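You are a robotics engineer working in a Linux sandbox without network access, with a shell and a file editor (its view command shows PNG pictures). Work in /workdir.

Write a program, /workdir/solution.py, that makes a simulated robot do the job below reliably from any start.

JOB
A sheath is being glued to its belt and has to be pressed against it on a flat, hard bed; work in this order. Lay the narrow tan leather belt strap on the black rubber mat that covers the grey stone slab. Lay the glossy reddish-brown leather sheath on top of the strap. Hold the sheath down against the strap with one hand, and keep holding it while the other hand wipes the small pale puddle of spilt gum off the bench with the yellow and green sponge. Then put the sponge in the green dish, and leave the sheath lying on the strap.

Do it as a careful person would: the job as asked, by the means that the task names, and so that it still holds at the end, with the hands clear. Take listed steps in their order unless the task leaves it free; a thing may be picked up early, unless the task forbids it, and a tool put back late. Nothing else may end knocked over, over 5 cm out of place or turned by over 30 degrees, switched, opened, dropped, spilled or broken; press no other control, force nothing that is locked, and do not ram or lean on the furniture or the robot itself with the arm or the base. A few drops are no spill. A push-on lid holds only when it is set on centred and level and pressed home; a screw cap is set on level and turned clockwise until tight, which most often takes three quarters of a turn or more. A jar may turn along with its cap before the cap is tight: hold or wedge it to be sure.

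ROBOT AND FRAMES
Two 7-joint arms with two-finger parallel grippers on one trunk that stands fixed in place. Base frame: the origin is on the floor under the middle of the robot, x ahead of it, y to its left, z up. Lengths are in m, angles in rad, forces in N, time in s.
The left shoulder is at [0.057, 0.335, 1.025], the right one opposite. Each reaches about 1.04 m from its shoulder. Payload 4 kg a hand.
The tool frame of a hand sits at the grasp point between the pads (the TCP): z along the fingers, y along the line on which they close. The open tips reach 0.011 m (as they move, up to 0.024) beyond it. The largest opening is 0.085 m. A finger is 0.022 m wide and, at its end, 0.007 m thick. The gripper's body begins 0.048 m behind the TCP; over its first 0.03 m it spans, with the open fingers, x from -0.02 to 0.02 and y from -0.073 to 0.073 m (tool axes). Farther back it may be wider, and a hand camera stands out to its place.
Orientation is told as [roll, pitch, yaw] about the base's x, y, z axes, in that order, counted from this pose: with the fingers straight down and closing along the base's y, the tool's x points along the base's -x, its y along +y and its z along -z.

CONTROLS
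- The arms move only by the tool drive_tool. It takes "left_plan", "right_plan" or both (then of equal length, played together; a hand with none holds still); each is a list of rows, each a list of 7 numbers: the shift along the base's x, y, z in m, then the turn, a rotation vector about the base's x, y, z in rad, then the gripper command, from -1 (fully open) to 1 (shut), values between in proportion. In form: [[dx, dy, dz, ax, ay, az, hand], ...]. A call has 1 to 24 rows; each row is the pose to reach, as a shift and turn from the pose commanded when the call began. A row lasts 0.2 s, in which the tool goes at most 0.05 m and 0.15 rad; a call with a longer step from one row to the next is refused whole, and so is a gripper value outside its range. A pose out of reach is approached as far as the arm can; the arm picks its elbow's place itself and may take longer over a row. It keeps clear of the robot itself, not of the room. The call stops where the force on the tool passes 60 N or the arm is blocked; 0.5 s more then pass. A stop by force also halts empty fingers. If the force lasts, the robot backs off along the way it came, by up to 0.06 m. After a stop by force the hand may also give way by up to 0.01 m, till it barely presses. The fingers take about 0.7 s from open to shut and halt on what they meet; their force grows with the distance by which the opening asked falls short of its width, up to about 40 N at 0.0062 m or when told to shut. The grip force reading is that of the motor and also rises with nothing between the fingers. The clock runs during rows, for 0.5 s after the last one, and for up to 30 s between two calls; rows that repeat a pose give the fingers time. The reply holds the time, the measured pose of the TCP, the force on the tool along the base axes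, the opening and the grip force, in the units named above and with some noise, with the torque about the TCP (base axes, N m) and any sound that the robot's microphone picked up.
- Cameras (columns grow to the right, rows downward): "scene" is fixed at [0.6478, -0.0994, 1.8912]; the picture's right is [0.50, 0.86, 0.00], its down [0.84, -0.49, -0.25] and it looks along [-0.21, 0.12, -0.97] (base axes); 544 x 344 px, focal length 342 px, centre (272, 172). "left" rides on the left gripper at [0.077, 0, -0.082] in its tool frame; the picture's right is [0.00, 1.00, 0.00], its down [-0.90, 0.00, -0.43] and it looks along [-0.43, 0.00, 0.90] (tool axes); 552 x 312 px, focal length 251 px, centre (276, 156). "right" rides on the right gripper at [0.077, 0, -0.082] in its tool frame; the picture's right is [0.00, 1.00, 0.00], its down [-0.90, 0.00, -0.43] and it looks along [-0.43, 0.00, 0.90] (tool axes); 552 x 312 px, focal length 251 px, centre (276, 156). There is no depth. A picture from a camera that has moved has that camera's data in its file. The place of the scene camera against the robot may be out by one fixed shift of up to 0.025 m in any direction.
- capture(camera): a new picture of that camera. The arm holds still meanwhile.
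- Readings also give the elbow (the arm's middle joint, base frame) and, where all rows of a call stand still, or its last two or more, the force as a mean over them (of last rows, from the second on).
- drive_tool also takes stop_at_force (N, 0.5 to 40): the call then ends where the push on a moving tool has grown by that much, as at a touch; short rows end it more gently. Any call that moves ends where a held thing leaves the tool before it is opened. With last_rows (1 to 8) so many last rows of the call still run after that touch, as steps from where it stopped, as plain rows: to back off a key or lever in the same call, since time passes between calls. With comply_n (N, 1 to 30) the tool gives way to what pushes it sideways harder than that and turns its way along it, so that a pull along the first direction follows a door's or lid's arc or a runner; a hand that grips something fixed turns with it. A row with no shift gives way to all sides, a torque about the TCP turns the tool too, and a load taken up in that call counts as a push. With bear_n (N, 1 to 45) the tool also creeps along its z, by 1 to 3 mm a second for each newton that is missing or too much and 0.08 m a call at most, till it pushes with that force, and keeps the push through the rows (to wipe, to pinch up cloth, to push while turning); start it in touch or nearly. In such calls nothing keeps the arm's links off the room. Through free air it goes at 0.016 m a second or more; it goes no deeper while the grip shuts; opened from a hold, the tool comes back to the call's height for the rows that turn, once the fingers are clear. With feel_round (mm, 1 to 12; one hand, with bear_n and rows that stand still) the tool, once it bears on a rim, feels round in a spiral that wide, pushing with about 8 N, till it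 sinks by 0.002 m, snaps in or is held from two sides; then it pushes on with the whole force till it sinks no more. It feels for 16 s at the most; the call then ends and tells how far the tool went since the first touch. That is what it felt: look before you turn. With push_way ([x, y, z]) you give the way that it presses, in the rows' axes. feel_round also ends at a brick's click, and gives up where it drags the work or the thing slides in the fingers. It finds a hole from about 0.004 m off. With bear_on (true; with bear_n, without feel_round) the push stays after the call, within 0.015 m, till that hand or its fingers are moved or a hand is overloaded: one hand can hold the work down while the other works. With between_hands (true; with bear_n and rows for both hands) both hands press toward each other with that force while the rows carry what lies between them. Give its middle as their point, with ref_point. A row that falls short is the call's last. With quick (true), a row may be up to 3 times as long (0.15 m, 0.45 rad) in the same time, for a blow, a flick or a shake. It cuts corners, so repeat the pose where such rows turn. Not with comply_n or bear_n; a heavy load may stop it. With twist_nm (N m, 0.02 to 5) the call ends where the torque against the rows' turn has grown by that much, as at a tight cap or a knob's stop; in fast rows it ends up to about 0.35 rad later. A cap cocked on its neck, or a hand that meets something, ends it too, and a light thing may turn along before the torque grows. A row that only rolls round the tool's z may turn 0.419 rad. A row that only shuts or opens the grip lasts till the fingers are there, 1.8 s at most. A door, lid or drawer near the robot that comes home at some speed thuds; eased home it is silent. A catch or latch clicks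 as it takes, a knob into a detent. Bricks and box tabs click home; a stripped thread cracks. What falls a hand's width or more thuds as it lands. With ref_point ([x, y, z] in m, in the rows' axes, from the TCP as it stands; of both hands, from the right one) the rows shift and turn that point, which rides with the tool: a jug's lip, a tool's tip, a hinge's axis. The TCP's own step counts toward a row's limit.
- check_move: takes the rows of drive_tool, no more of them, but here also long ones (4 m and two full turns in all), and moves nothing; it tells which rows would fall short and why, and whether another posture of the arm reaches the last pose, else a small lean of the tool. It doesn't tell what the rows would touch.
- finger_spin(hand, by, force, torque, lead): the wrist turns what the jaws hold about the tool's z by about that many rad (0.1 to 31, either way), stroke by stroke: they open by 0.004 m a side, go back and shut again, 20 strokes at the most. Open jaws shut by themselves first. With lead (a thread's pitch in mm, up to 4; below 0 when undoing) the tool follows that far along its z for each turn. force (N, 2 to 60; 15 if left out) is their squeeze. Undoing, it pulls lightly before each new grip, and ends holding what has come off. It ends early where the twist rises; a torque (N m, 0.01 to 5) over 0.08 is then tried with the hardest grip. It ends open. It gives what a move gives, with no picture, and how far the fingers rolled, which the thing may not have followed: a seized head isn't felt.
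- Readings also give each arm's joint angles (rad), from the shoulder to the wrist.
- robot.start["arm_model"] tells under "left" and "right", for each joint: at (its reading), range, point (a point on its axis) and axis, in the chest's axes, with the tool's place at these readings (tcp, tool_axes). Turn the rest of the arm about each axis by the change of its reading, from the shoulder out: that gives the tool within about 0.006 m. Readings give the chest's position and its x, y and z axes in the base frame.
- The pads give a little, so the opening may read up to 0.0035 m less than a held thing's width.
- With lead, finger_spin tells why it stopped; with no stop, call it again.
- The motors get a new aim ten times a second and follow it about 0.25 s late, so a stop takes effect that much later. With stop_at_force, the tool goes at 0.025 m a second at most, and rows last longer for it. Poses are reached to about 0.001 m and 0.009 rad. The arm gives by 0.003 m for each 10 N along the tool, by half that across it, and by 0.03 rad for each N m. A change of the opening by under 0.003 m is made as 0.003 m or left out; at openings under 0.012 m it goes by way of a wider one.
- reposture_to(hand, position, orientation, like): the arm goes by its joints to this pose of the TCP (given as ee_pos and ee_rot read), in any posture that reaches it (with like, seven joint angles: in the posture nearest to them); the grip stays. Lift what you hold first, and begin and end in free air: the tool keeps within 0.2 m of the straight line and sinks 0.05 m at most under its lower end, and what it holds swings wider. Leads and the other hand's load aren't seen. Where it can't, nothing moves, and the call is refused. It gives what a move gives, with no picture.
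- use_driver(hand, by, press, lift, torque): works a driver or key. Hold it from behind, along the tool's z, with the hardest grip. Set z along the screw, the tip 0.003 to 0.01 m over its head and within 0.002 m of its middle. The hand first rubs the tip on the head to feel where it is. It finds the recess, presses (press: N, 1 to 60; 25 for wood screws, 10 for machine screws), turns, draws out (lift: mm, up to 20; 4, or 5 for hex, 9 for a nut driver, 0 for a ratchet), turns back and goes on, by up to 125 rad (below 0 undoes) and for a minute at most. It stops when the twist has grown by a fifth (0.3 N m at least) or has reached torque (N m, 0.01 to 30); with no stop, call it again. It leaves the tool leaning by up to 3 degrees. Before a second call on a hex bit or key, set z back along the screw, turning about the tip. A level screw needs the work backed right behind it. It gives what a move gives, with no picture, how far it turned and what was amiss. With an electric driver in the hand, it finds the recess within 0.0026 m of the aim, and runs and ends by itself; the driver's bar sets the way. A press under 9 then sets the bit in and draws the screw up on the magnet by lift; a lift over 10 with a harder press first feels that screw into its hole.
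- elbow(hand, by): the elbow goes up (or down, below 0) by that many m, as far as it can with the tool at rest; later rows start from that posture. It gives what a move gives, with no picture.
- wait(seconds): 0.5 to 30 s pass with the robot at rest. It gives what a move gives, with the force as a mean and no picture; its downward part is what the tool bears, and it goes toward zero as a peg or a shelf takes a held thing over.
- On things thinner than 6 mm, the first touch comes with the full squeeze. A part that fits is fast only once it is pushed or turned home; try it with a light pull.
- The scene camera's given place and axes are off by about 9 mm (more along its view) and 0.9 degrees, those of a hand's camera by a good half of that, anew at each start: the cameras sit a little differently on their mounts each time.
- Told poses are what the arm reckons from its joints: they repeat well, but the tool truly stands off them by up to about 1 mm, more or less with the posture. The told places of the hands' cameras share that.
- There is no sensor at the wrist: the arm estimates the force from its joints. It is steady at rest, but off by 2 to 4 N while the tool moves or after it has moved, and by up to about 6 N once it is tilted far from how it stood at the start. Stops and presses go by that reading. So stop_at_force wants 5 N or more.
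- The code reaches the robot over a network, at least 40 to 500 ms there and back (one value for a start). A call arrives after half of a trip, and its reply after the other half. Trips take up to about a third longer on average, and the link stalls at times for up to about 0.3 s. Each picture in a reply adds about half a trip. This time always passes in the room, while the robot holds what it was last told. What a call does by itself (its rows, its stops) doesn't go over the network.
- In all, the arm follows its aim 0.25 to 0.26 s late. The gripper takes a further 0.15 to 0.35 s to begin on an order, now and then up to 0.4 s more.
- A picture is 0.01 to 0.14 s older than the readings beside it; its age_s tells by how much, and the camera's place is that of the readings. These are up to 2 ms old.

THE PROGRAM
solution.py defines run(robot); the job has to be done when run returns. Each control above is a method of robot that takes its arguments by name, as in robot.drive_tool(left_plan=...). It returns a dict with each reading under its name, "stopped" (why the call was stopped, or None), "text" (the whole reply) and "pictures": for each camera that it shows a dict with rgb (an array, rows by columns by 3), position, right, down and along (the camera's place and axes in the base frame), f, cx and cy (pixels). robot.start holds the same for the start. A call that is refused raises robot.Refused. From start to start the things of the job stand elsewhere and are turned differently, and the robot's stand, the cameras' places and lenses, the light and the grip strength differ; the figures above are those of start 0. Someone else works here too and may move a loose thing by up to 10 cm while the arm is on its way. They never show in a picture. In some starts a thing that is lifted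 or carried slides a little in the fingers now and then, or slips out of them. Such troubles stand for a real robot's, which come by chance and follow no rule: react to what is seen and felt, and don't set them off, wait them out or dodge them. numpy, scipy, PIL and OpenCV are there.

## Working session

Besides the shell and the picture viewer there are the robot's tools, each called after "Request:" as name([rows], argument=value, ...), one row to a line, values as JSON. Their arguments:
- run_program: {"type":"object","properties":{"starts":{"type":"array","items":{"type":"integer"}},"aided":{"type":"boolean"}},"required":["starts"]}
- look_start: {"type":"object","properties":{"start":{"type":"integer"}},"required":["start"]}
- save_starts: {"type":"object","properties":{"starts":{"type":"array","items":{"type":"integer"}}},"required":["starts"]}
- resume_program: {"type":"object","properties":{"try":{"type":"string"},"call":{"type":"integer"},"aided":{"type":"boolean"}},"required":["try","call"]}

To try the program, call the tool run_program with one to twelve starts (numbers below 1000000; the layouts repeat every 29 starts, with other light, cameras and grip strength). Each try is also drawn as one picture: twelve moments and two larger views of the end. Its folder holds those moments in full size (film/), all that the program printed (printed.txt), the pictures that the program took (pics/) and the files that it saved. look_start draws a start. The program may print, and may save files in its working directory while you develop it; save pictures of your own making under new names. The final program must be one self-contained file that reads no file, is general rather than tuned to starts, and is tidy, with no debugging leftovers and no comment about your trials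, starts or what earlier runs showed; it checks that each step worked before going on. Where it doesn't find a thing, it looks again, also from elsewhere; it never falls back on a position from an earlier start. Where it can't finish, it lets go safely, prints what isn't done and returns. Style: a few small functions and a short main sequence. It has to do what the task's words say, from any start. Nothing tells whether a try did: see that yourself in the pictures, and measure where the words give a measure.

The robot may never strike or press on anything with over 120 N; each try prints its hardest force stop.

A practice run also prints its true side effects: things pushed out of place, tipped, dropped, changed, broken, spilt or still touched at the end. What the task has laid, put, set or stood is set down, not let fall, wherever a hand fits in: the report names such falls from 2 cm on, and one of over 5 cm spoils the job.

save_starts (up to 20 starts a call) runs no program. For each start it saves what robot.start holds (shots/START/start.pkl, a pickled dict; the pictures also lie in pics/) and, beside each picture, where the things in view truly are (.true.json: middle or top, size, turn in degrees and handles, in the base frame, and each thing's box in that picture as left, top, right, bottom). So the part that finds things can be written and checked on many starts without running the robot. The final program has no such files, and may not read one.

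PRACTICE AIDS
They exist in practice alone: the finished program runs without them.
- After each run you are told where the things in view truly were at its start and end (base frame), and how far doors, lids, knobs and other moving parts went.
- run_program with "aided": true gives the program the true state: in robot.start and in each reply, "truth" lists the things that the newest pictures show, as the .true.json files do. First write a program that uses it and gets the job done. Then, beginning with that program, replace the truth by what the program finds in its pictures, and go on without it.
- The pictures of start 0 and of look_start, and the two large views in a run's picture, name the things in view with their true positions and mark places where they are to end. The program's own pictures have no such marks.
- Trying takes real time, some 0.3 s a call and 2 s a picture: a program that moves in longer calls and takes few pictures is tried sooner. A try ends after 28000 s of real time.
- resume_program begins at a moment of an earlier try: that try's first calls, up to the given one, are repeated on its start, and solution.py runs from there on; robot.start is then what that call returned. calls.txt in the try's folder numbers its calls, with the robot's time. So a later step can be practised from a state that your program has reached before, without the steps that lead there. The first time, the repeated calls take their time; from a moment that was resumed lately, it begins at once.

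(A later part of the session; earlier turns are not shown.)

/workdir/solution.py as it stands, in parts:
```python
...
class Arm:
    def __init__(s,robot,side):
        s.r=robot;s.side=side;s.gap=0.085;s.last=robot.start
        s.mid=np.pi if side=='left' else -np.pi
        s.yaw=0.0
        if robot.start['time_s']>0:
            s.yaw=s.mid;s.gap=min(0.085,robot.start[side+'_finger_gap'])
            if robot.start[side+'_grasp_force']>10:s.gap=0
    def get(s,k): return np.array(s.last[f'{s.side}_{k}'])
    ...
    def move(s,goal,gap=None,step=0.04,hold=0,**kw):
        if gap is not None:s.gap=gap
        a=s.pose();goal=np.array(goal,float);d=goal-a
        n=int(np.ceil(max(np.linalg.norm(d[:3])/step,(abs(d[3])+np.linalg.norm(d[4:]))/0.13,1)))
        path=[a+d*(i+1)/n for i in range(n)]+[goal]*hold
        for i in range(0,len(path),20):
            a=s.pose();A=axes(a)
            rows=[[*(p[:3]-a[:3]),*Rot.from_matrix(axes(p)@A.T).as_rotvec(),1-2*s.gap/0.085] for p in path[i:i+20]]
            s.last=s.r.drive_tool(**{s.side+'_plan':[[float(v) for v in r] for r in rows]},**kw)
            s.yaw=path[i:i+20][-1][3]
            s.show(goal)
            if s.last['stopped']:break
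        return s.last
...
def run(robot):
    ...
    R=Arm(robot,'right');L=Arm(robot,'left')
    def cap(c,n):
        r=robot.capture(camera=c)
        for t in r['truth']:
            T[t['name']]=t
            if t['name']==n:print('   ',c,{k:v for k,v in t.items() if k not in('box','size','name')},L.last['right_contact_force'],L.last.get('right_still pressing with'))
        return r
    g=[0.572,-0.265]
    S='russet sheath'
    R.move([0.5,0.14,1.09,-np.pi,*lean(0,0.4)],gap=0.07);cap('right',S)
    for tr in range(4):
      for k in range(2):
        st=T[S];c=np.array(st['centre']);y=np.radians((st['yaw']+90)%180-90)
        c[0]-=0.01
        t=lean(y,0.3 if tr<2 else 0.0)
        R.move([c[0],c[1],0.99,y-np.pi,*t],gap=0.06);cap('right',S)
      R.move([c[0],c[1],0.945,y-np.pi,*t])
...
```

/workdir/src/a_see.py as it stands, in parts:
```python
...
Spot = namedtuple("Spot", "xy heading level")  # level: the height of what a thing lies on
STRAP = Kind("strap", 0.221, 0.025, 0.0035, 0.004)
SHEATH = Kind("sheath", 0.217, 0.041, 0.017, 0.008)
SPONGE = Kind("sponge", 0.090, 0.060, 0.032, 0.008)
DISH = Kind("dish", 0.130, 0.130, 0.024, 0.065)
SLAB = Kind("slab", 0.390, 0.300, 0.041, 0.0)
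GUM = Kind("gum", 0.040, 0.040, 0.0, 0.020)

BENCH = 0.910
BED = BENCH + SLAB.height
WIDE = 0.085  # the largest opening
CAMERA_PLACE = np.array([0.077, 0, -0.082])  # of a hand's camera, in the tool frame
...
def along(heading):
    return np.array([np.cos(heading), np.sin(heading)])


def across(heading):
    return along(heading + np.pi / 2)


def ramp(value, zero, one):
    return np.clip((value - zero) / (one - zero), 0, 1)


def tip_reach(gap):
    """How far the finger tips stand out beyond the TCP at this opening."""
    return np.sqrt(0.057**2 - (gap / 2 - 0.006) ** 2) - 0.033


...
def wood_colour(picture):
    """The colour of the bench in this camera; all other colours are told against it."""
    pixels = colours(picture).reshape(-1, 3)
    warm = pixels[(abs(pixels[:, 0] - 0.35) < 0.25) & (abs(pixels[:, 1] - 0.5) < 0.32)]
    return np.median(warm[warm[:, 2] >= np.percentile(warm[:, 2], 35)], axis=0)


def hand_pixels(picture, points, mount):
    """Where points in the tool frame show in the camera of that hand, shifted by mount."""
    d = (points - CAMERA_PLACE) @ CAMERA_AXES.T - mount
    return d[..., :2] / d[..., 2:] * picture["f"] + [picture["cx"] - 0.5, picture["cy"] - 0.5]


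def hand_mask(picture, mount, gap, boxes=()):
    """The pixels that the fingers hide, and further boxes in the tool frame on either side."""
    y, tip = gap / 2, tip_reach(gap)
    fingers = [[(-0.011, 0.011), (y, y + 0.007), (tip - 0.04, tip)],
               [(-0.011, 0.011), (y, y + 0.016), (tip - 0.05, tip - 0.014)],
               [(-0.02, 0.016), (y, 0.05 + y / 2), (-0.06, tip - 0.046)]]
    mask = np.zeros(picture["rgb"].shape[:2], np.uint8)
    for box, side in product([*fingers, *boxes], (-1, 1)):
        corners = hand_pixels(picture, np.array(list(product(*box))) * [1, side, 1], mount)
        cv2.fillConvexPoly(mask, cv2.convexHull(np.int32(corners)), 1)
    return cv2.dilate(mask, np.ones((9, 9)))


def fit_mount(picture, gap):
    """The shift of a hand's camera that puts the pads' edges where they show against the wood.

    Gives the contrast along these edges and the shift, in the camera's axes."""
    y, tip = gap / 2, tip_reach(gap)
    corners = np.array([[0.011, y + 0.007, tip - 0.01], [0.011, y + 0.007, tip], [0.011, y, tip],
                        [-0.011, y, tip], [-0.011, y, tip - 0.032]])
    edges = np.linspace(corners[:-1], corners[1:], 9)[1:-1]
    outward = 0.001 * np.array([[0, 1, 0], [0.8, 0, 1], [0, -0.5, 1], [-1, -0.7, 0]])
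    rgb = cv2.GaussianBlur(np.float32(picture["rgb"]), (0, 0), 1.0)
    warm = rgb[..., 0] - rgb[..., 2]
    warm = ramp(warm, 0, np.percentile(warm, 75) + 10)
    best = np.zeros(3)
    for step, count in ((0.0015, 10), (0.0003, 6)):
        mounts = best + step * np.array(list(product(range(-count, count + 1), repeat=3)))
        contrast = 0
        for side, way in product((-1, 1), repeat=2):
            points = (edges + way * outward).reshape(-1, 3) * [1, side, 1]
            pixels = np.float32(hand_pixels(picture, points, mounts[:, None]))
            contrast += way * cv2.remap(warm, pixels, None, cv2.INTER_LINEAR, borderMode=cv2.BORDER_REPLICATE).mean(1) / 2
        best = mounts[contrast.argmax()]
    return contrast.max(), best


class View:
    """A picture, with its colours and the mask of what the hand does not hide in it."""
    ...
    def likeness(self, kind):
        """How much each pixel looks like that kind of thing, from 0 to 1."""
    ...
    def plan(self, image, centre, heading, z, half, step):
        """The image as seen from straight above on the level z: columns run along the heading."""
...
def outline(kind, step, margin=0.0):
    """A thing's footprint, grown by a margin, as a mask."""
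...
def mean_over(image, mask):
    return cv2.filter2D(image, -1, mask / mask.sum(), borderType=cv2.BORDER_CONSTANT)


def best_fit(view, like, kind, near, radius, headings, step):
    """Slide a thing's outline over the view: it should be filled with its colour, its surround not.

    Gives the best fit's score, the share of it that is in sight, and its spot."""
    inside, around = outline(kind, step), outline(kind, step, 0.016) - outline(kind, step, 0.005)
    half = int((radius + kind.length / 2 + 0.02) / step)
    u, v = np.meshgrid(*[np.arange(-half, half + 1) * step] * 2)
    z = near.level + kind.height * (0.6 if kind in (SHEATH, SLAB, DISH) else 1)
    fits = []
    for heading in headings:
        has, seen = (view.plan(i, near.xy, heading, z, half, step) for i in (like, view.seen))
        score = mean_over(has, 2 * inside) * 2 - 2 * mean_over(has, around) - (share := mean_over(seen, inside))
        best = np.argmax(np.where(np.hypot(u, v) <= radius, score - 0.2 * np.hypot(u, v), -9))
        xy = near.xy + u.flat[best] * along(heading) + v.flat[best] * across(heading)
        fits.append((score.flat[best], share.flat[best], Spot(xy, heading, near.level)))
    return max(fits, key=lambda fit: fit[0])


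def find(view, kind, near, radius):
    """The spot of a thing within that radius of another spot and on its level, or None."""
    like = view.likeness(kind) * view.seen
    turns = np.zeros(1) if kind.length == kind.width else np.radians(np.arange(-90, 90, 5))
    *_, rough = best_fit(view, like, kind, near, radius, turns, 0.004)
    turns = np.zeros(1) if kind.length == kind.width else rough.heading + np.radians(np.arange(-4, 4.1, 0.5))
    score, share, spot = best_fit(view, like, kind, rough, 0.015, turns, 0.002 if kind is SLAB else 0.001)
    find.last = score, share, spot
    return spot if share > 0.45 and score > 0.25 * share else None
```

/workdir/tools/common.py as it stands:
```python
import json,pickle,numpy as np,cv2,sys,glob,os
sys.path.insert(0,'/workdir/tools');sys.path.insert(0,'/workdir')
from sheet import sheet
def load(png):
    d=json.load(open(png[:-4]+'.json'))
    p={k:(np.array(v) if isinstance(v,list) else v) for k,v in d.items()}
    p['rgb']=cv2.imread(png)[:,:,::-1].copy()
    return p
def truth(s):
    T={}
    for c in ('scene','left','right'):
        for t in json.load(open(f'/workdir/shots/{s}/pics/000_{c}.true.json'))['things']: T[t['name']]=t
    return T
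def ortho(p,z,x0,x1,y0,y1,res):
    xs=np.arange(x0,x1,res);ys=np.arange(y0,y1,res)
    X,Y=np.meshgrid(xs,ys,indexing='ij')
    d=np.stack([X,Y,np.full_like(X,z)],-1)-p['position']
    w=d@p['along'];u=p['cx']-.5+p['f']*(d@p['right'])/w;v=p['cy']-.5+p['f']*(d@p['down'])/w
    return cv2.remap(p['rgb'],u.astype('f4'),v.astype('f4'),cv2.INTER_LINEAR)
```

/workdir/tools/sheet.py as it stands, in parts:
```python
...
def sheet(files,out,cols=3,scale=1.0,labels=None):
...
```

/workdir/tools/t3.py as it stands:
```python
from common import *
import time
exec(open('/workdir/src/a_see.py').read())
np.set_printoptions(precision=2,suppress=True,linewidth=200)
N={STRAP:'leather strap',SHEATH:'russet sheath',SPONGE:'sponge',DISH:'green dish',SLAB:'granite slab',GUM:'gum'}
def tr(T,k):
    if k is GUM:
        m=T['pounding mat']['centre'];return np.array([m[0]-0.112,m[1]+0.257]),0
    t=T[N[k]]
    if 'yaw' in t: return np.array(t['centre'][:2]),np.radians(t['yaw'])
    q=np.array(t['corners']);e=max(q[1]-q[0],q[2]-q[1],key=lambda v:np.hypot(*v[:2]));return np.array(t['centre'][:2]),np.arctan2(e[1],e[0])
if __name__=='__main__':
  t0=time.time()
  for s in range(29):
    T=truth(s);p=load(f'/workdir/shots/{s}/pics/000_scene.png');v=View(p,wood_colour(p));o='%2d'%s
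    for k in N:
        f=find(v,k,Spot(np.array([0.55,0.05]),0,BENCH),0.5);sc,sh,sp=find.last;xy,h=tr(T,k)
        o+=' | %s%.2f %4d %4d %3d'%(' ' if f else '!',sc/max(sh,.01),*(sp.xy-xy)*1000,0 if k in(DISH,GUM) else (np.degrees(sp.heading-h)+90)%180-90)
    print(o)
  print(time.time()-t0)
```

View /workdir/view/a.png

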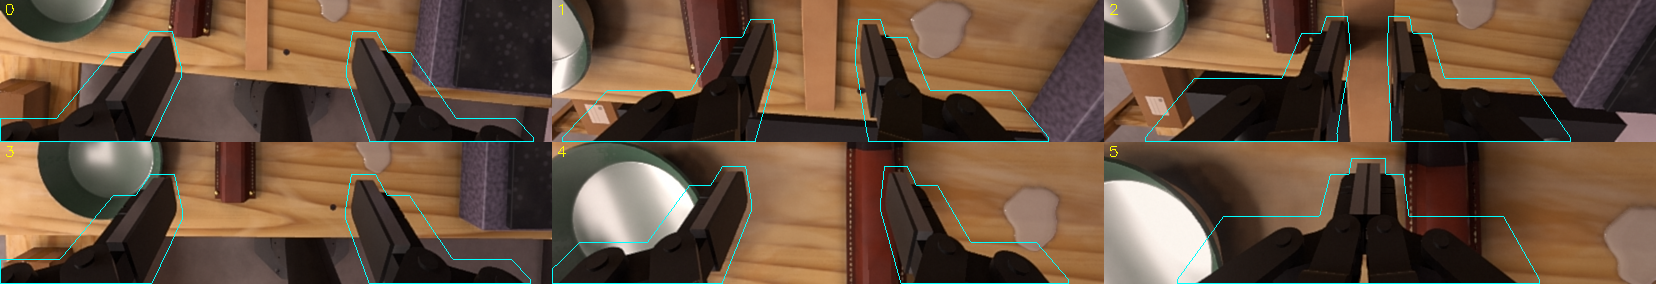

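```bash
cd /workdir; python3 - <<'E'
s=open('src/a_see.py').read()
s=s.replace('''def hand_mask(picture, mount, gap, boxes=()):
    """The pixels that the fingers hide, and further boxes in the tool frame on either side."""
    y, tip = gap / 2, tip_reach(gap)
    fingers = [[(-0.011, 0.011), (y, y + 0.007), (tip - 0.04, tip)],
               [(-0.011, 0.011), (y, y + 0.016), (tip - 0.05, tip - 0.014)],
               [(-0.02, 0.016), (y, 0.05 + y / 2), (-0.06, tip - 0.046)]]
    mask = np.zeros(picture["rgb"].shape[:2], np.uint8)
    for box, side in product([*fingers, *boxes], (-1, 1)):
        corners = hand_pixels(picture, np.array(list(product(*box))) * [1, side, 1], mount)
        cv2.fillConvexPoly(mask, cv2.convexHull(np.int32(corners)), 1)
''','''def hand_mask(picture, mount, gap, load=()):
    """The pixels that the fingers hide, and a load given by its corners in the tool frame."""
    y, tip = gap / 2, tip_reach(gap)
    finger = [box((-0.011, 0.011), (y, y + 0.007), (tip - 0.04, tip)),
              box((-0.011, 0.011), (y, y + 0.016), (tip - 0.05, tip - 0.014)),
              box((-0.02, 0.016), (y, 0.05 + y / 2), (-0.06, tip - 0.046))]
    mask = np.zeros(picture["rgb"].shape[:2], np.uint8)
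    for corners, side in product([*finger, *load], (-1, 1)):
        pixels = hand_pixels(picture, corners * [1, side, 1], mount)
        cv2.fillConvexPoly(mask, cv2.convexHull(np.int32(pixels)), 1)
''')
s=s.replace('''def tip_reach(gap):''','''def box(*spans):
    return np.array(list(product(*spans)))


def tip_reach(gap):''')
s=s.replace("mounts = best + step * np.array(list(product(range(-count, count + 1), repeat=3)))\n        contrast = 0","mounts = best + step * box(*[range(-count, count + 1)] * 3)\n        contrast = -400 * (mounts**2).sum(1)")
a=s.index('def best_fit')
s=s[:a]+'''def best_fit(view, like, kind, near, radius, headings, step):
    """Slide a thing's outline over the view: it should be filled with its colour, its surround not.

    Gives the best fit's score, the share of it that is in sight, and its spot."""
    inside, around = outline(kind, step), outline(kind, step, 0.016) - outline(kind, step, 0.005)
    half = int((radius + kind.length / 2 + 0.02) / step)
    u, v = np.meshgrid(*[np.arange(-half, half + 1) * step] * 2)
    z = near.level + kind.height * (1 if kind is SPONGE else 0.6)
    fits = []
    for heading in headings:
        has, seen = (view.plan(image, near.xy, heading, z, half, step) for image in (like, view.seen))
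        share = mean_over(seen, inside)
        score = 2 * mean_over(has, inside) - share - (1 if kind is SLAB else 2) * mean_over(has, around)
        xy = near.xy + u[..., None] * along(heading) + v[..., None] * across(heading)
        allowed = (np.hypot(u, v) <= radius) & (xy[..., 0] > FRONT)
        best = np.unravel_index(np.where(allowed, score - 0.2 * np.hypot(u, v), -9).argmax(), u.shape)
        fits.append((score[best], share[best], Spot(xy[best], heading, near.level)))
    return max(fits, key=lambda fit: fit[0])


def find(view, kind, near, radius, slab=None):
    """The spot of a thing within that radius of a point, on the bench or on the slab, or None."""
    like, best, found = view.likeness(kind) * view.seen, 0, None
    turned = kind.length > kind.width
    for level in (BENCH, BED) if slab else (BENCH,):
        headings = np.radians(np.arange(-90, 90, 5)) if turned else [0.0]
        *_, rough = best_fit(view, like, kind, Spot(near, 0, level), radius, headings, 0.004)
        headings = rough.heading + np.radians(np.arange(-4, 4.1, 0.5)) if turned else [0.0]
        score, share, spot = best_fit(view, like, kind, rough, 0.015, headings, 0.002 if kind is SLAB else 0.001)
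        inset = slab_inset(slab, spot.xy) if slab else -1
        if share > 0.45 and score > max(0.25 * share, best) and (inset > -0.02 if level == BED else inset < 0.02):
            best, found = score, spot
    return found


def slab_inset(slab, xy):
    """How far a point lies inside the slab's edge."""
    return min(SLAB.length / 2 - abs((xy - slab.xy) @ along(slab.heading)),
               SLAB.width / 2 - abs((xy - slab.xy) @ across(slab.heading)))


def same_place(a, b, lengthwise, sideways, turn):
    shift = a.xy - b.xy
    return (abs(shift @ along(b.heading)) < lengthwise and abs(shift @ across(b.heading)) < sideways
            and abs(np.sin(a.heading - b.heading)) < turn)


def clear_spot(view, bare, wish, width):
    """The spot nearest to the wished one where a strip of that width has only bare pixels under it."""
    half, step = 80, 0.004
    u, v = np.meshgrid(*[np.arange(-half, half + 1) * step] * 2)
    strip = np.ones((int(width / step) | 1, int((STRAP.length + 0.04) / step) | 1), np.float32)
    share = mean_over(view.plan(bare * view.seen, wish.xy, wish.heading, wish.level, half, step), strip)
    best = (share - 0.3 * np.hypot(u, v)).argmax()
    return wish._replace(xy=wish.xy + u.flat[best] * along(wish.heading) + v.flat[best] * across(wish.heading))
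'''
s=s.replace("WIDE = 0.085 ","FRONT = 0.40  # things on the bench lie farther ahead than this\nWIDE = 0.085 ")
open('src/a_see.py','w').write(s)
E
cat > src/b_move.py <<'E'


# ---------------------------------------------------------------- moving

class Unfinished(Exception):
    """A step can't be done."""


class Retry(Exception):
    """A step has gone wrong in a way that a new try may mend."""


def axes(pose):
    """The tool's axes in the base frame, as columns."""
    return Rotation.from_euler("ZYX", [pose[3], -pose[4], pose[5]]).as_matrix() * [1, -1, -1]


def at_height(pose, z):
    return np.r_[pose[:2], z, pose[3:]]


class Hand:
    """One arm with its gripper and camera."""

    def __init__(self, robot, side):
        self.robot, self.side, self.reply = robot, side, robot.start
        self.sign = 1 if side == "left" else -1
        self.shoulder = np.array([0.06, 0.334 * self.sign, 1.025])
        self.gap = WIDE
        self.load = None  # the kind of thing held
        self.hang = 0.0  # how far its underside is below the TCP
        self.wood = wood_colour(robot.start["pictures"][side])
        self.contrast, self.mount = fit_mount(robot.start["pictures"][side], WIDE)

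    def read(self, name):
        return np.array(self.reply[f"{self.side}_{name}"])

    def pose(self):
        turn = Rotation.from_euler("xyz", self.read("ee_rot")) * Rotation.from_euler("z", np.pi)
        heading, pitch, roll = turn.as_euler("ZYX")
        lowest = -np.pi - 0.5 * self.sign  # the wrist's range is centred on the arm's direction
        return np.r_[self.read("ee_pos"), lowest + (heading - lowest) % (2 * np.pi), -pitch, roll]

    def facing(self, spot):
        """The spot's heading or its reverse: the one that points away from the shoulder."""
        away = np.arctan2(*(spot.xy - self.shoulder[:2])[::-1])
        return away + (spot.heading - away + np.pi / 2) % np.pi - np.pi / 2

    def stretch(self, pose):
        """From the shoulder to the wrist at that pose."""
        return pose[:3] - 0.31 * axes(pose)[:, 2] - self.shoulder

    def reaches(self, pose):
        return np.linalg.norm(self.stretch(pose)) < ARM_SPAN

    def within_reach(self, pose):
        """The pose, drawn toward the shoulder as far as needed."""
        while not self.reaches(pose):
            pose = pose - np.r_[0.01 * self.stretch(pose)[:2], 0, 0, 0, 0]
        return pose

    def drive(self, path, **options):
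        """Play a list of poses. Tells whether a touch that was asked for has ended it."""
        for first in range(0, len(path), 22):
            now = self.pose()
            rows = [[*(pose[:3] - now[:3]), *Rotation.from_matrix(axes(pose) @ axes(now).T).as_rotvec(),
                     1 - 2 * self.gap / WIDE] for pose in path[first:first + 22]]
            self.reply = self.robot.drive_tool(**{f"{self.side}_plan": np.array(rows).tolist()}, **options)
            stopped = self.reply["stopped"]
            if self.load and not self.grips(self.load):
                name, self.load = self.load.name, None
                raise Retry(f"the {name} has slipped from the fingers")
            if stopped and "stop_at_force" in options and "as was asked" in stopped:
                return True
            if stopped:
                raise Retry(stopped)
        return False

    def go(self, *poses, step=0.04, **options):
        """Move through the poses along straight lines, by at most step in a row."""
        path = [self.pose()]
        for pose in poses:
            change = pose - path[-1]
            rows = max(np.linalg.norm(change[:3]) / step, np.linalg.norm(change[3:], 1) / 0.13)
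            path += list(np.linspace(path[-1], pose, int(rows) + 2)[1:])
        return self.drive(path[1:], **options)

    def set_gap(self, gap):
        self.gap = gap
        self.drive([self.pose()] * 2)

    def grips(self, kind):
        return self.read("grasp_force") > 3 and abs(self.read("finger_gap") - GRIPS[kind].held) < 0.009

    def rise(self, z):
        pose = self.pose()
        if pose[2] < z - 0.005:
            self.go(self.within_reach(at_height(pose, z)), step=0.02)

    def lower(self, pose, past):
        """Sink gently to the pose and that far past it, or to a touch. Gives the height above the pose."""
        for _ in range(2):
            touched = self.go(at_height(pose, pose[2] - past), step=0.004, stop_at_force=7)
            if not touched or self.pose()[2] < pose[2] + 0.004:
                break
        return self.pose()[2] - pose[2]

    def park(self):
        self.rise(1.06)
        self.go(np.array([0.37, 0.48 if self.side == "left" else -0.25, 1.16, 0, 0, 0]))

    def look(self):
        picture = self.robot.capture(camera=self.side)["pictures"][self.side]
        gap, load = self.read("finger_gap"), []
        if self.load:
            length, width, height = np.array(self.load[1:4]) + [0.03, 0.015, 0.006]
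            corners = box((-length / 2, length / 2), (0, width / 2), (-self.hang, height - self.hang))
            load = [corners @ axes([0, 0, 0, 0, self.pose()[4], 0])]
        elif gap > 0.04:
            self.contrast, self.mount = max(fit_mount(picture, gap), (self.contrast, self.mount), key=lambda fit: fit[0])
        self.view = View(picture, self.wood, self.mount, hand_mask(picture, self.mount, gap, load))
        return self.view
E
cat > src/c_job.py <<'E'


# ---------------------------------------------------------------- handling things

def guesses(hand, spots, kind):
    """Places to look for a thing: where it last was, where the scene camera shows it, then all along the bench."""
    if kind in spots:
        yield spots[kind]
        if not hand.load:
            hand.park()
    picture = hand.robot.capture(camera="scene")["pictures"]["scene"]
    spot = find(View(picture, wood_colour(picture)), kind, np.array([0.55, 0.05]), 0.55, spots.get(SLAB))
    if spot:
        yield spot
    for y, x in product((0.1, 0.35, -0.05) if hand.side == "left" else (0.0, -0.25, 0.22), (0.52, 0.68)):
        yield Spot(np.array([x, y]), 0.0, BENCH)


def look_down(hand, spot, height=0.19):
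    """Take a picture from straight above a spot, or from as near as the arm reaches."""
    heading, lean = hand.facing(spot), hand.pose()[4] if hand.load else 0.42
    hand.rise(CARRY)
    hand.gap = hand.gap if hand.load else WIDE
    hand.go(hand.within_reach(np.r_[spot.xy - 0.05 * along(heading), spot.level + height, heading, lean, 0]))
    return hand.look()


def locate(hand, spots, kind):
    """Find a thing with the hand's camera and note its spot."""
    for guess in guesses(hand, spots, kind):
        for _ in range(2):
            spot = find(look_down(hand, guess, 0.28 if kind is SLAB else 0.19), kind, guess.xy, 0.25, spots.get(SLAB))
            if spot is None:
                break
            if same_place(spot, guess, 0.07, 0.07, 0.4):
                spots[kind] = spot
                return spot
            guess = spot
    raise Unfinished(f"the {kind.name} is not to be found")


def close_in(hand, spots, kind, pose_for):
    """Go to the pose for a thing's spot and look at it again, till it lies where it was expected."""
    for _ in range(4):
        expected = spots[kind]
        hand.go(pose_for(expected), step=0.03)
        spot = find(hand.look(), kind, expected.xy, 0.13, spots[SLAB])
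        spots[kind] = spot or locate(hand, spots, kind)
        if spot and same_place(spot, expected, 0.02, 0.012, 0.15):
            return spot
    raise Retry(f"the {kind.name} does not stay in one place")


def travel_height(kind, level):
    """The TCP's height at which the hand moves in over a thing, or with it."""
    return level + 0.08 if kind is SPONGE else max(CARRY, level + 0.07)


def grip_pose(hand, kind, spot):
    """The most upright pose over a thing's middle that the hand reaches, or None."""
    grip = GRIPS[kind]
    leans, rolls = np.arange(0, grip.lean + 0.01, 0.025), np.arange(-grip.roll, grip.roll + 0.01, 0.025)
    for lean, roll in sorted(product(leans, rolls), key=lambda tilt: tilt[0] ** 2 + 12 * tilt[1] ** 2):
        pose = np.r_[spot.xy, travel_height(kind, spot.level), hand.facing(spot), lean, roll]
        if hand.reaches(pose):
            return pose


def tips_below(pose, gap):
    """How far the lowest corner of the finger tips is below the TCP."""
    return -(box((-0.011, 0.011), (-gap / 2, gap / 2), [tip_reach(gap)]) @ axes(pose)[2]).min()


def pick(hand, spots, kind):
    """Take a thing by its middle and lift it."""
    def over(spot):
        pose = grip_pose(hand, kind, spot)
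        if pose is None:
            raise Retry(f"the {kind.name} is out of the {hand.side} hand's reach")
        hand.gap = grip.open
        return pose

    grip = GRIPS[kind]
    spot = close_in(hand, spots, kind, over)
    above = over(spot)
    hand.go(above)
    seat = at_height(above, spot.level + tips_below(above, grip.held) + grip.clearance)
    if grip.clearance:
        high = hand.lower(seat, 0)
    else:  # a flat thing: feel for what it lies on, and allow for the tips growing as they close
        growth = tips_below(above, grip.held) - tips_below(above, grip.open)
        high = hand.lower(seat, growth + 0.01) + growth
        hand.go(at_height(hand.pose(), seat[2] + high + 0.0003))
    if high > 0.006:
        raise Retry(f"the fingers have come down on something beside the {kind.name}")
    hand.set_gap(grip.shut)
    if not hand.grips(kind):
        raise Retry(f"the fingers have missed the {kind.name}")
    hand.load, hand.hang = kind, hand.pose()[2] - spot.level
    hand.rise(above[2])


def carry_pose(hand, spot, aside=0.0):
    """The pose that holds the load level over a spot, or that far to the left of it."""
    heading = hand.facing(spot)
    return np.r_[spot.xy + aside * across(heading), travel_height(hand.load, spot.level), heading, hand.pose()[4], 0]


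def release(hand):
    """Open the fingers a little and draw them up."""
    hand.load = None
    hand.set_gap(min(WIDE, max(hand.read("finger_gap") + 0.016, hand.gap + 0.03)))
    hand.rise(hand.pose()[2] + 0.06)


def set_down(hand, spots, spot):
    """Carry the load over a spot, lower it till it rests there, and let go."""
    kind, above = hand.load, carry_pose(hand, spot)
    hand.go(above, step=0.03)
    if hand.lower(at_height(above, spot.level + hand.hang), 0.015) > 0.014:
        raise Retry(f"the {kind.name} has met something on its way down")
    spots[kind] = spot
    release(hand)


def fetch(hand, other, spots, kind):
    """Pick a thing up. One that lies too far off is first laid nearer by the other hand."""
    if hand.load:
        return
    if grip_pose(hand, kind, locate(hand, spots, kind)) is None:
        hand.park()
        slab = spots[SLAB]
        wish = Spot(slab.xy + [-0.08, SLAB.width / 2 + 0.18], 0.0, BENCH)
        view = look_down(other, wish, 0.24)
        nearer = clear_spot(view, view.wood * (1 - view.likeness(GUM)), wish, 0.10)
        pick(other, spots, kind)
        set_down(other, spots, nearer)
        other.park()
    pick(hand, spots, kind)


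def persist(step, hands, *arguments):
    """Do a step; after a mishap, clear the hands and begin it anew."""
    for _ in range(7):
        try:
            return step(*arguments)
        except Retry as mishap:
            print(f"trying again: {mishap}")
            for hand in hands:
                if hand.load:
                    hand.rise(travel_height(hand.load, BED if hand.side == "right" else BENCH))
                elif hand.pose()[2] < 1.1:
                    release(hand)
    raise Unfinished("too many tries have failed")


# ---------------------------------------------------------------- the job

def lay_strap(right, left, spots):
    """Lay the strap on a bare part of the mat, near its middle."""
    if "bed" not in spots:
        slab = locate(right, spots, SLAB)
        bare = right.view.likeness(SLAB) * ramp(right.view.red, -0.4, -0.3)
        spots["bed"] = clear_spot(right.view, bare, Spot(slab.xy - [0.02, 0.02], slab.heading, BED), 0.16)
    fetch(right, left, spots, STRAP)
    set_down(right, spots, spots["bed"])
    if not same_place(locate(right, spots, STRAP), spots["bed"], 0.035, 0.02, 0.2):
        raise Retry("the strap does not lie where it should")


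def sheath_on_strap(right, spots):
    return same_place(locate(right, spots, SHEATH), spots[STRAP], 0.03, 0.005, 0.07)


def lay_sheath(right, left, spots):
    """Lay the sheath along the strap, middle on middle."""
    fetch(right, left, spots, SHEATH)
    strap = close_in(right, spots, STRAP, lambda spot: carry_pose(right, spot, 0.055))
    set_down(right, spots, strap._replace(level=strap.level + STRAP.height))
    if not sheath_on_strap(right, spots):
        raise Retry("the sheath does not lie on the strap")


def hold_sheath(right, spots):
    """Press on the sheath's middle with the shut fingers, and keep the push on."""
    sheath = spots[SHEATH]
    top = np.r_[sheath.xy, BED + STRAP.height + SHEATH.height + tip_reach(0), right.facing(sheath), 0, 0]
    right.gap = 0.0
    right.go(at_height(top, top[2] + 0.04))
    right.set_gap(0.0)
    if abs(right.lower(top, 0.01)) > 0.007:
        raise Retry("the fingers have missed the sheath's top")
    right.drive([right.pose()] * 8, bear_n=HOLD_FORCE, bear_on=True)


def keep_holding(right):
    """Make sure that the hand still presses."""
    for _ in range(3):
        right.reply = right.robot.wait(seconds=0.5)
        if right.read("contact_force")[2] > 0.6 * HOLD_FORCE:
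            return
        right.drive([right.pose()] * 8, bear_n=HOLD_FORCE, bear_on=True)
    raise Unfinished("the sheath can't be held down")


def gum_left(left, gum):
    """Look from the side at the puddle's place. Gives the middle of what is left of it, or None."""
    left.rise(travel_height(SPONGE, BENCH))
    left.go(carry_pose(left, gum, 0.12), step=0.03)
    view, half, step = left.look(), 45, 0.001
    pale = view.plan(view.likeness(GUM) * view.seen, gum.xy, 0.0, BENCH, half, step) > 0.5
    rows, columns = np.nonzero(cv2.morphologyEx(np.uint8(pale), cv2.MORPH_OPEN, np.ones((3, 3))))
    if len(rows) > 25:
        return gum._replace(xy=gum.xy + (np.array([columns.mean(), rows.mean()]) - half) * step)


def wipe_gum(right, left, spots):
    """Wipe to and fro over the puddle, alongside the slab, till none of it shows."""
    if GUM not in spots:
        locate(left, spots, DISH)
        locate(left, spots, GUM)
    if not left.load:
        locate(left, spots, SPONGE)
        pick(left, spots, SPONGE)
    rest = gum = spots[GUM]._replace(heading=spots[SLAB].heading)
    for _ in range(4):
        keep_holding(right)
        above = carry_pose(left, rest)
        left.go(above, step=0.03)
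        left.lower(at_height(above, BENCH + left.hang), 0.012)
        start = left.pose()
        strokes = [(0.035, 0), (-0.025, -0.012), (0.035, -0.012), (-0.025, 0.012), (0.035, 0.012), (0, 0)]
        left.go(*(start + np.r_[a * along(start[3]) + b * across(start[3]), 0, 0, 0, 0] for a, b in strokes),
                step=0.016, bear_n=WIPE_FORCE, push_way=[0, 0, -1])
        rest = gum_left(left, gum)
        if rest is None:
            return
    raise Unfinished("some gum still shows")


def stow_sponge(left, spots):
    """Set the sponge down in the middle of the dish."""
    if not left.load:
        locate(left, spots, SPONGE)
        pick(left, spots, SPONGE)
    dish = close_in(left, spots, DISH, lambda spot: carry_pose(left, spot, -0.08))
    set_down(left, spots, dish._replace(level=dish.level + 0.004))
    locate(left, spots, DISH)


def leave_sheath(right, spots):
    """Take the hand off the sheath, and see that it stays on the strap."""
    right.rise(right.pose()[2] + 0.06)
    if not sheath_on_strap(right, spots):
        raise Unfinished("the sheath has shifted on the strap")


def clear_hands(hands):
    """Set down whatever is still held, and draw both hands back."""
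    for hand in hands:
        try:
            if hand.load:
                hand.lower(at_height(hand.pose(), BENCH + hand.hang), 0.015)
                release(hand)
            hand.park()
        except (Retry, hand.robot.Refused) as trouble:
            print(f"the {hand.side} hand could not be drawn back: {trouble}")


def run(robot):
    left, right, spots = Hand(robot, "left"), Hand(robot, "right"), {}
    steps = [("clear the view", [], left.park),
             ("lay the strap on the mat", [left, right], lay_strap, right, left, spots),
             ("lay the sheath on the strap", [left, right], lay_sheath, right, left, spots),
             ("hold the sheath down", [right], hold_sheath, right, spots),
             ("wipe up the gum", [left], wipe_gum, right, left, spots),
             ("put the sponge in the dish", [left], stow_sponge, left, spots),
             ("leave the sheath on the strap", [right], leave_sheath, right, spots)]
    try:
        while steps:
            _, hands, step, *arguments = steps[0]
            persist(step, hands, *arguments)
            steps.pop(0)
        print("done")
    except (Unfinished, Retry, robot.Refused) as trouble:
        print(f"stopped, as {trouble}; not done: {', '.join(step[0] for step in steps)}")
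    clear_hands([left, right])
E
python3 - <<'E'
s=open('/workdir/src/a_see.py').read()
s=s.replace('BENCH = 0.910\n','''# Openings: to come down with, to ask for, and as read when held; the tips' height; the largest tilts.
Grip = namedtuple("Grip", "open shut held clearance lean roll")
GRIPS = {STRAP: Grip(0.044, 0.0, 0.025, 0.0, 0.35, 0.0),
         SHEATH: Grip(0.062, 0.0, 0.043, 0.0, 0.45, 0.0),
         SPONGE: Grip(0.080, 0.040, 0.039, 0.010, 0.6, 0.35)}

HOLD_FORCE = 15
WIPE_FORCE = 6
ARM_SPAN = 0.72  # from shoulder to wrist, with a little to spare
CARRY = 1.012  # the TCP's height at which a flat load clears all that lies on the mat
BENCH = 0.910
''')
open('/workdir/src/a_see.py','w').write(s)
E
cat > src/z_debug.py <<'E'


# ---- development only
import json as _json
np.set_printoptions(precision=3,suppress=True,linewidth=200)
_N={'strap':'leather strap','sheath':'russet sheath','sponge':'sponge','dish':'green dish','slab':'granite slab'}
_T={};_log=open('log.txt','w');_n=[0]
def _p(*a): print(*a,file=_log,flush=True)
class _Spy:
    def __init__(s,r): s._r=r;s.start=r.start;s.Refused=r.Refused
    def __getattr__(s,k):
        def f(**kw):
            r=getattr(s._r,k)(**kw);_n[0]+=1
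            for t in r.get('truth',[]) or []:_T[t['name']]=t
            if k=='drive_tool':
                h='left' if 'left_plan' in kw else 'right'
                _p(_n[0],'t%.0f'%r['time_s'],h[0],len(kw[h+'_plan']),np.array(r[h+'_ee_pos']).round(4).tolist(),'rot',np.round(r[h+'_ee_rot'],2).tolist(),'F',r[h+'_contact_force'],'gap',r[h+'_finger_gap'],r[h+'_grasp_force'],('hold%.0f'%r['right_contact_force'][2] if 'right_still pressing with' in r else ''),(r['stopped'] or '').replace('the force on the tool changed by as much as was asked; the commanded pose now lies on the row\'s line, as far along as the tool got','touch')[:150])
            elif k=='capture': _p(_n[0],'capture',kw['camera'])
            return r
        return f
_find=find;_fit=best_fit;_fits=[]
def best_fit(*a):
    r=_fit(*a);_fits.append(r);return r
def find(view,kind,near,radius,slab=None):
    _fits.clear();f=_find(view,kind,near,radius,slab);o=''
    t=_T.get(_N.get(kind.name))
    if t and f:
        if 'yaw' in t:h=np.radians(t['yaw'])
        else:
            q=np.array(t['corners']);e=max(q[1]-q[0],q[2]-q[1],key=lambda v:np.hypot(*v[:2]));h=np.arctan2(e[1],e[0])
        if kind is DISH:h=0
        d=(f.xy-t['centre'][:2])*1000;o='ERR %.1f %.1f %.1f'%(d@along(f.heading),d@across(f.heading),(np.degrees(f.heading-h)+90)%180-90)
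    if t:o+=' true %s tilt %s'%(t['centre'],t.get('tilt'))
    _p('   FIND',kind.name,'scene' if view.picture['rgb'].shape[0]==344 else 'hand',None if f is None else '%s %.0f %.3f'%(f.xy,np.degrees(f.heading),f.level),' '.join('q%.2f/%.2f'%(a/max(b,.01),b) for a,b,_ in _fits[1::2]),o)
    return f
_run=run
def run(robot): _run(_Spy(robot))
E
cat > build.sh <<'E'
#!/bin/bash
cd /workdir; cat src/a_see.py src/b_move.py src/c_job.py > solution.py
[ "$1" = final ] || cat src/z_debug.py "${@:2}" >> solution.py
python3 -c "import ast;ast.parse(open('solution.py').read())"; wc -l solution.py
E
chmod +x build.sh; ./build.sh dev
```

```text
679 solution.py
```

Request:
run_program(starts=[0], aided=true)

```text
start 0: the program ran to its end; ended at 157 s after 76 calls; force stops 0; side effects: none; picture: runs/007_start0/film.png
truly, at the start (base frame, m): leather strap middle [0.528, 0.109, 0.912], turned 5.0 degrees; pounding mat middle [0.622, -0.235, 0.948], turned -179.0 degrees; russet sheath middle [0.56, 0.18, 0.919], turned 180.0 degrees; sponge middle [0.651, 0.005, 0.926]; green dish middle [0.499, 0.32, 0.922], turned 81.0 degrees; pack of chalk middle [0.665, -0.139, 0.963], turned 175.0 degrees; granite slab middle [0.625, -0.23, 0.927], turned 180.0 degrees; pack of tracing film middle [0.685, -0.132, 0.955], turned -178.0 degrees; glue bottle middle [0.711, 0.434, 0.929], turned -171.0 degrees; bag of blue beads middle [0.78, 0.259, 0.93]
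truly, at the end (base frame, m): leather strap middle [0.61, -0.246, 0.953], turned 0.0 degrees; pounding mat middle [0.622, -0.235, 0.948], turned -179.0 degrees; russet sheath middle [0.56, 0.18, 0.919], turned 180.0 degrees; sponge middle [0.651, 0.005, 0.926]; green dish middle [0.499, 0.32, 0.922], turned 81.0 degrees; yellow note middle [0.246, 0.73, 0.92], its own corners [[0.295, 0.76, 0.91], [0.195, 0.757, 0.91], [0.197, 0.699, 0.91], [0.297, 0.702, 0.91]], 87% lying open; granite slab middle [0.625, -0.23, 0.927], turned 180.0 degrees; leg cord middle [0.347, 0.804, 0.912]; press ram middle [0.59, -0.535, 1.123], slid to 0.0 (shut 0.0, open 0.023); pack of chalk middle [0.665, -0.139, 0.963], turned 175.0 degrees; yellow note middle [0.676, 0.651, 0.911], its own corners [[0.698, 0.706, 0.91], [0.617, 0.663, 0.911], [0.653, 0.596, 0.91], [0.734, 0.639, 0.91]], 100% lying open; pack of tracing film middle [0.685, -0.132, 0.955], turned -178.0 degrees; glue bottle middle [0.711, 0.434, 0.929], turned -171.0 degrees; long sheath middle [0.17, 0.785, 0.921], turned -169.0 degrees
truly, parts that move: press ram slides from 0 (shut) to 23 (open) mm: 0 at the start, 0 to 0 on the way, 0 at the end; press lever turns from 0 (shut) to 26 (open) degrees: -0 at the start, -0 to -0 on the way, -0 at the end
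trying again: the strap does not lie where it should
trying again: the strap is out of the left hand's reach
trying again: stopped in row 15 (right hand): the arm was blocked (hand on the other arm); the commanded pose is now the measured one
trying again: stopped in row 3 (right hand): the arm was blocked; the commanded pose is now the measured one
stopped, as row 1 steps farther than a row can; nothing moved; not done: lay the sheath on the strap, hold the sheath down, wipe up the gum, put the sponge in the dish, leave the sheath on the strap
```

```bash
cd /workdir/runs/007_start0; ls; cut -c1-170 log.txt | head -48
```

```text
calls.txt
film
film.png
log.txt
pics
printed.txt
solution.py
1 t5 l 22 [0.3746, 0.4483, 1.1565] rot [-0.0, 0.0, 2.77] F [0.2, -1.3, 0.4] gap 0.0851 0.1  
2 t6 l 3 [0.37, 0.4797, 1.1602] rot [0.0, 0.0, -3.14] F [-2.6, -1.6, 0.9] gap 0.0851 0.1  
3 capture scene
   FIND slab scene [ 0.628 -0.216] -0 0.910 q0.73/0.94 ERR 2.9 14.0 -0.5 true [0.625, -0.23, 0.927] tilt 0
4 t13 r 22 [0.5332, -0.1856, 1.1778] rot [-0.0, 0.33, -2.48] F [-0.5, 1.1, -0.4] gap 0.0851 0.0  
5 t15 r 6 [0.5779, -0.2155, 1.1899] rot [0.0, 0.42, 3.14] F [-0.2, 0.8, -0.3] gap 0.0851 0.1  
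6 capture right
   FIND slab hand [ 0.628 -0.23 ] -0 0.910 q0.67/0.95 ERR 3.0 0.0 -0.5 true [0.625, -0.23, 0.927] tilt 0
7 capture scene
   FIND strap scene [0.531 0.125] 4 0.910 q0.65/1.00 q0.56/1.00 ERR 4.6 15.3 -0.5 true [0.528, 0.109, 0.912] tilt 0
8 t23 r 10 [0.482, 0.1191, 1.0999] rot [0.0, 0.42, -3.07] F [0.0, 0.6, 0.4] gap 0.0851 0.1  
9 capture right
   FIND strap hand [0.529 0.105] 4 0.910 q0.69/1.00 q0.36/1.00 ERR 0.9 -3.7 -1.0 true [0.528, 0.109, 0.912] tilt 0
10 t27 r 4 [0.5285, 0.1068, 1.0127] rot [0.0, 0.0, -3.07] F [0.4, -0.7, 0.7] gap 0.0439 0.0  
11 capture right
   FIND strap hand [0.531 0.107] 4 0.910 q0.54/0.95 q0.30/0.73 ERR 2.8 -2.7 -0.5 true [0.528, 0.109, 0.912] tilt 0
12 t30 r 1 [0.5311, 0.1067, 1.0114] rot [0.0, 0.0, -3.06] F [-0.7, -0.8, 0.8] gap 0.0439 0.1  
13 t35 r 22 [0.5311, 0.1067, 0.932] rot [0.0, 0.0, -3.06] F [-1.6, 0.6, 1.9] gap 0.0439 0.0  stopped in row 22 (right hand): touch
14 t36 r 1 [0.5312, 0.1069, 0.9341] rot [0.0, 0.0, -3.06] F [-1.2, 0.8, 0.3] gap 0.0439 0.0  
15 t38 r 2 [0.5312, 0.107, 0.934] rot [0.0, 0.0, -3.07] F [-0.7, 0.7, 0.5] gap 0.0248 39.7  
16 t39 r 4 [0.5311, 0.1066, 1.012] rot [0.0, 0.0, -3.07] F [-0.3, 0.8, -1.5] gap 0.0248 39.7  
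17 t43 r 13 [0.6081, -0.2457, 1.0206] rot [-0.0, -0.0, 3.14] F [0.6, 0.7, -0.6] gap 0.0248 40.2  
18 t46 r 16 [0.6084, -0.2462, 0.9747] rot [-0.0, -0.0, 3.14] F [-0.6, 0.3, 1.7] gap 0.0248 39.5  stopped in row 15 (right hand): touch
19 t48 r 2 [0.6084, -0.2462, 0.9747] rot [-0.0, -0.0, 3.14] F [-0.4, 0.3, 1.1] gap 0.0409 0.1  
20 t50 r 3 [0.6078, -0.2463, 1.0341] rot [-0.0, -0.0, 3.14] F [-0.5, -0.2, -1.3] gap 0.0409 0.0  
21 t51 r 4 [0.5582, -0.2457, 1.1412] rot [-0.0, 0.42, 3.13] F [0.3, 1.1, -0.3] gap 0.0851 0.0  
22 capture right
   FIND strap hand None q0.00/-0.00 q0.03/1.00  true [0.606, -0.245, 0.953] tilt 0
23 t54 r 5 [0.3703, -0.2497, 1.1606] rot [0.0, 0.0, -3.14] F [0.2, 1.6, -0.1] gap 0.0851 0.0  
24 capture scene
   FIND strap scene [ 0.606 -0.231] -0 0.951 q0.88/1.00 q0.90/1.00 ERR -0.1 14.0 -0.5 true [0.606, -0.245, 0.953] tilt 0
25 t59 r 5 [0.5563, -0.2304, 1.1405] rot [0.0, 0.41, 3.13] F [-1.4, -0.1, 0.3] gap 0.0851 0.0  
26 capture right
   FIND strap hand None q0.00/-0.00 q0.00/-0.00  true [0.606, -0.245, 0.953] tilt 0
27 t64 r 7 [0.4699, -0.0014, 1.1005] rot [-0.0, 0.42, -3.14] F [0.2, -0.9, -0.3] gap 0.0851 0.0  
28 capture right
   FIND strap hand [ 0.586 -0.246] -1 0.951 q0.00/-0.00 q0.68/0.84 ERR -20.0 -1.6 -1.0 true [0.606, -0.245, 0.953] tilt 0
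29 t68 r 7 [0.5355, -0.2442, 1.14] rot [0.0, 0.42, 3.13] F [-0.3, 0.0, 0.3] gap 0.0851 0.1  
30 capture right
   FIND strap hand None q0.00/-0.00 q0.02/1.00  true [0.606, -0.245, 0.953] tilt 0
31 t72 r 7 [0.6296, 0.0014, 1.0994] rot [0.0, 0.42, 3.14] F [-0.3, -0.1, 0.9] gap 0.0851 0.1  
32 capture right
   FIND strap hand [0.726 0.233] 83 0.910 q0.27/0.88 q0.29/0.75 ERR 489.5 -60.9 83.0 true [0.606, -0.245, 0.953] tilt 0
33 t78 r 12 [0.6086, 0.1127, 1.1011] rot [-0.0, 0.42, -1.69] F [0.0, 0.1, -0.1] gap 0.0851 0.0  
34 capture right
   FIND strap hand [0.721 0.243] 85 0.910 q0.32/0.83 q0.22/0.72 ERR 496.6 -67.7 84.5 true [0.606, -0.245, 0.953] tilt 0
35 t80 r 1 [0.5988, 0.1205, 1.1008] rot [-0.0, 0.42, -1.66] F [-0.2, -0.9, -0.3] gap 0.0851 0.1  
36 capture right
```

```bash
cd /workdir; ls runs/007_start0/pics/*right.png | head -7 | xargs -n1 basename | tr '\n' ' '; cat > tools/t5.py <<'E'
from t3 import *
d='/workdir/runs/007_start0/pics/'
w=wood_colour(load(d+'000_right.png'));print(w)
fs=sorted(glob.glob(d+'*right.png'))
ims=[]
for f in (fs[2],fs[3],fs[4],fs[8]):
    p=load(f);q,m=fit_mount(p,0.085);v=View(p,w,m)
    print(f[-14:],'%.2f'%q,m*1000,[np.round([x[140,266] for x in(v.red,v.yellow,v.light,v.red-.48*v.yellow)],2)],wood_colour(p)-w)
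    ims+=[p['rgb'][:,:,::-1].copy(),cv2.cvtColor(np.uint8(255*v.likeness(STRAP)),8),cv2.cvtColor(np.uint8(np.clip(128+1000*(v.red-.48*v.yellow),0,255)),8)]
sheet(ims,'/workdir/view/a.png',3,0.8)
E
cd tools; python3 t5.py
```

```text
000_right.png 008_right.png 012_right.png 014_right.png 029_right.png 034_right.png 037_right.png [0.34 0.45 4.8 ]
/012_right.png 0.42 [ 5.7 -3.  -1.2] [array([ 0.11,  0.11, -0.38,  0.06], dtype=float32)] [-0.03 -0.04  0.03]
/014_right.png 0.02 [ -6.3 -11.4   1.5] [array([ 0.02, -0.07,  0.26,  0.05], dtype=float32)] [-0.02 -0.05  0.15]
/029_right.png 0.08 [-1.2 -9.   0.9] [array([ 0.03, -0.06,  0.16,  0.05], dtype=float32)] [-0.02 -0.06  0.12]
/042_right.png 0.25 [ 5.4 -2.4 -0.6] [array([-0.72, -0.05, -0.61, -0.7 ], dtype=float32)] [-0.02 -0.04  0.16]
```

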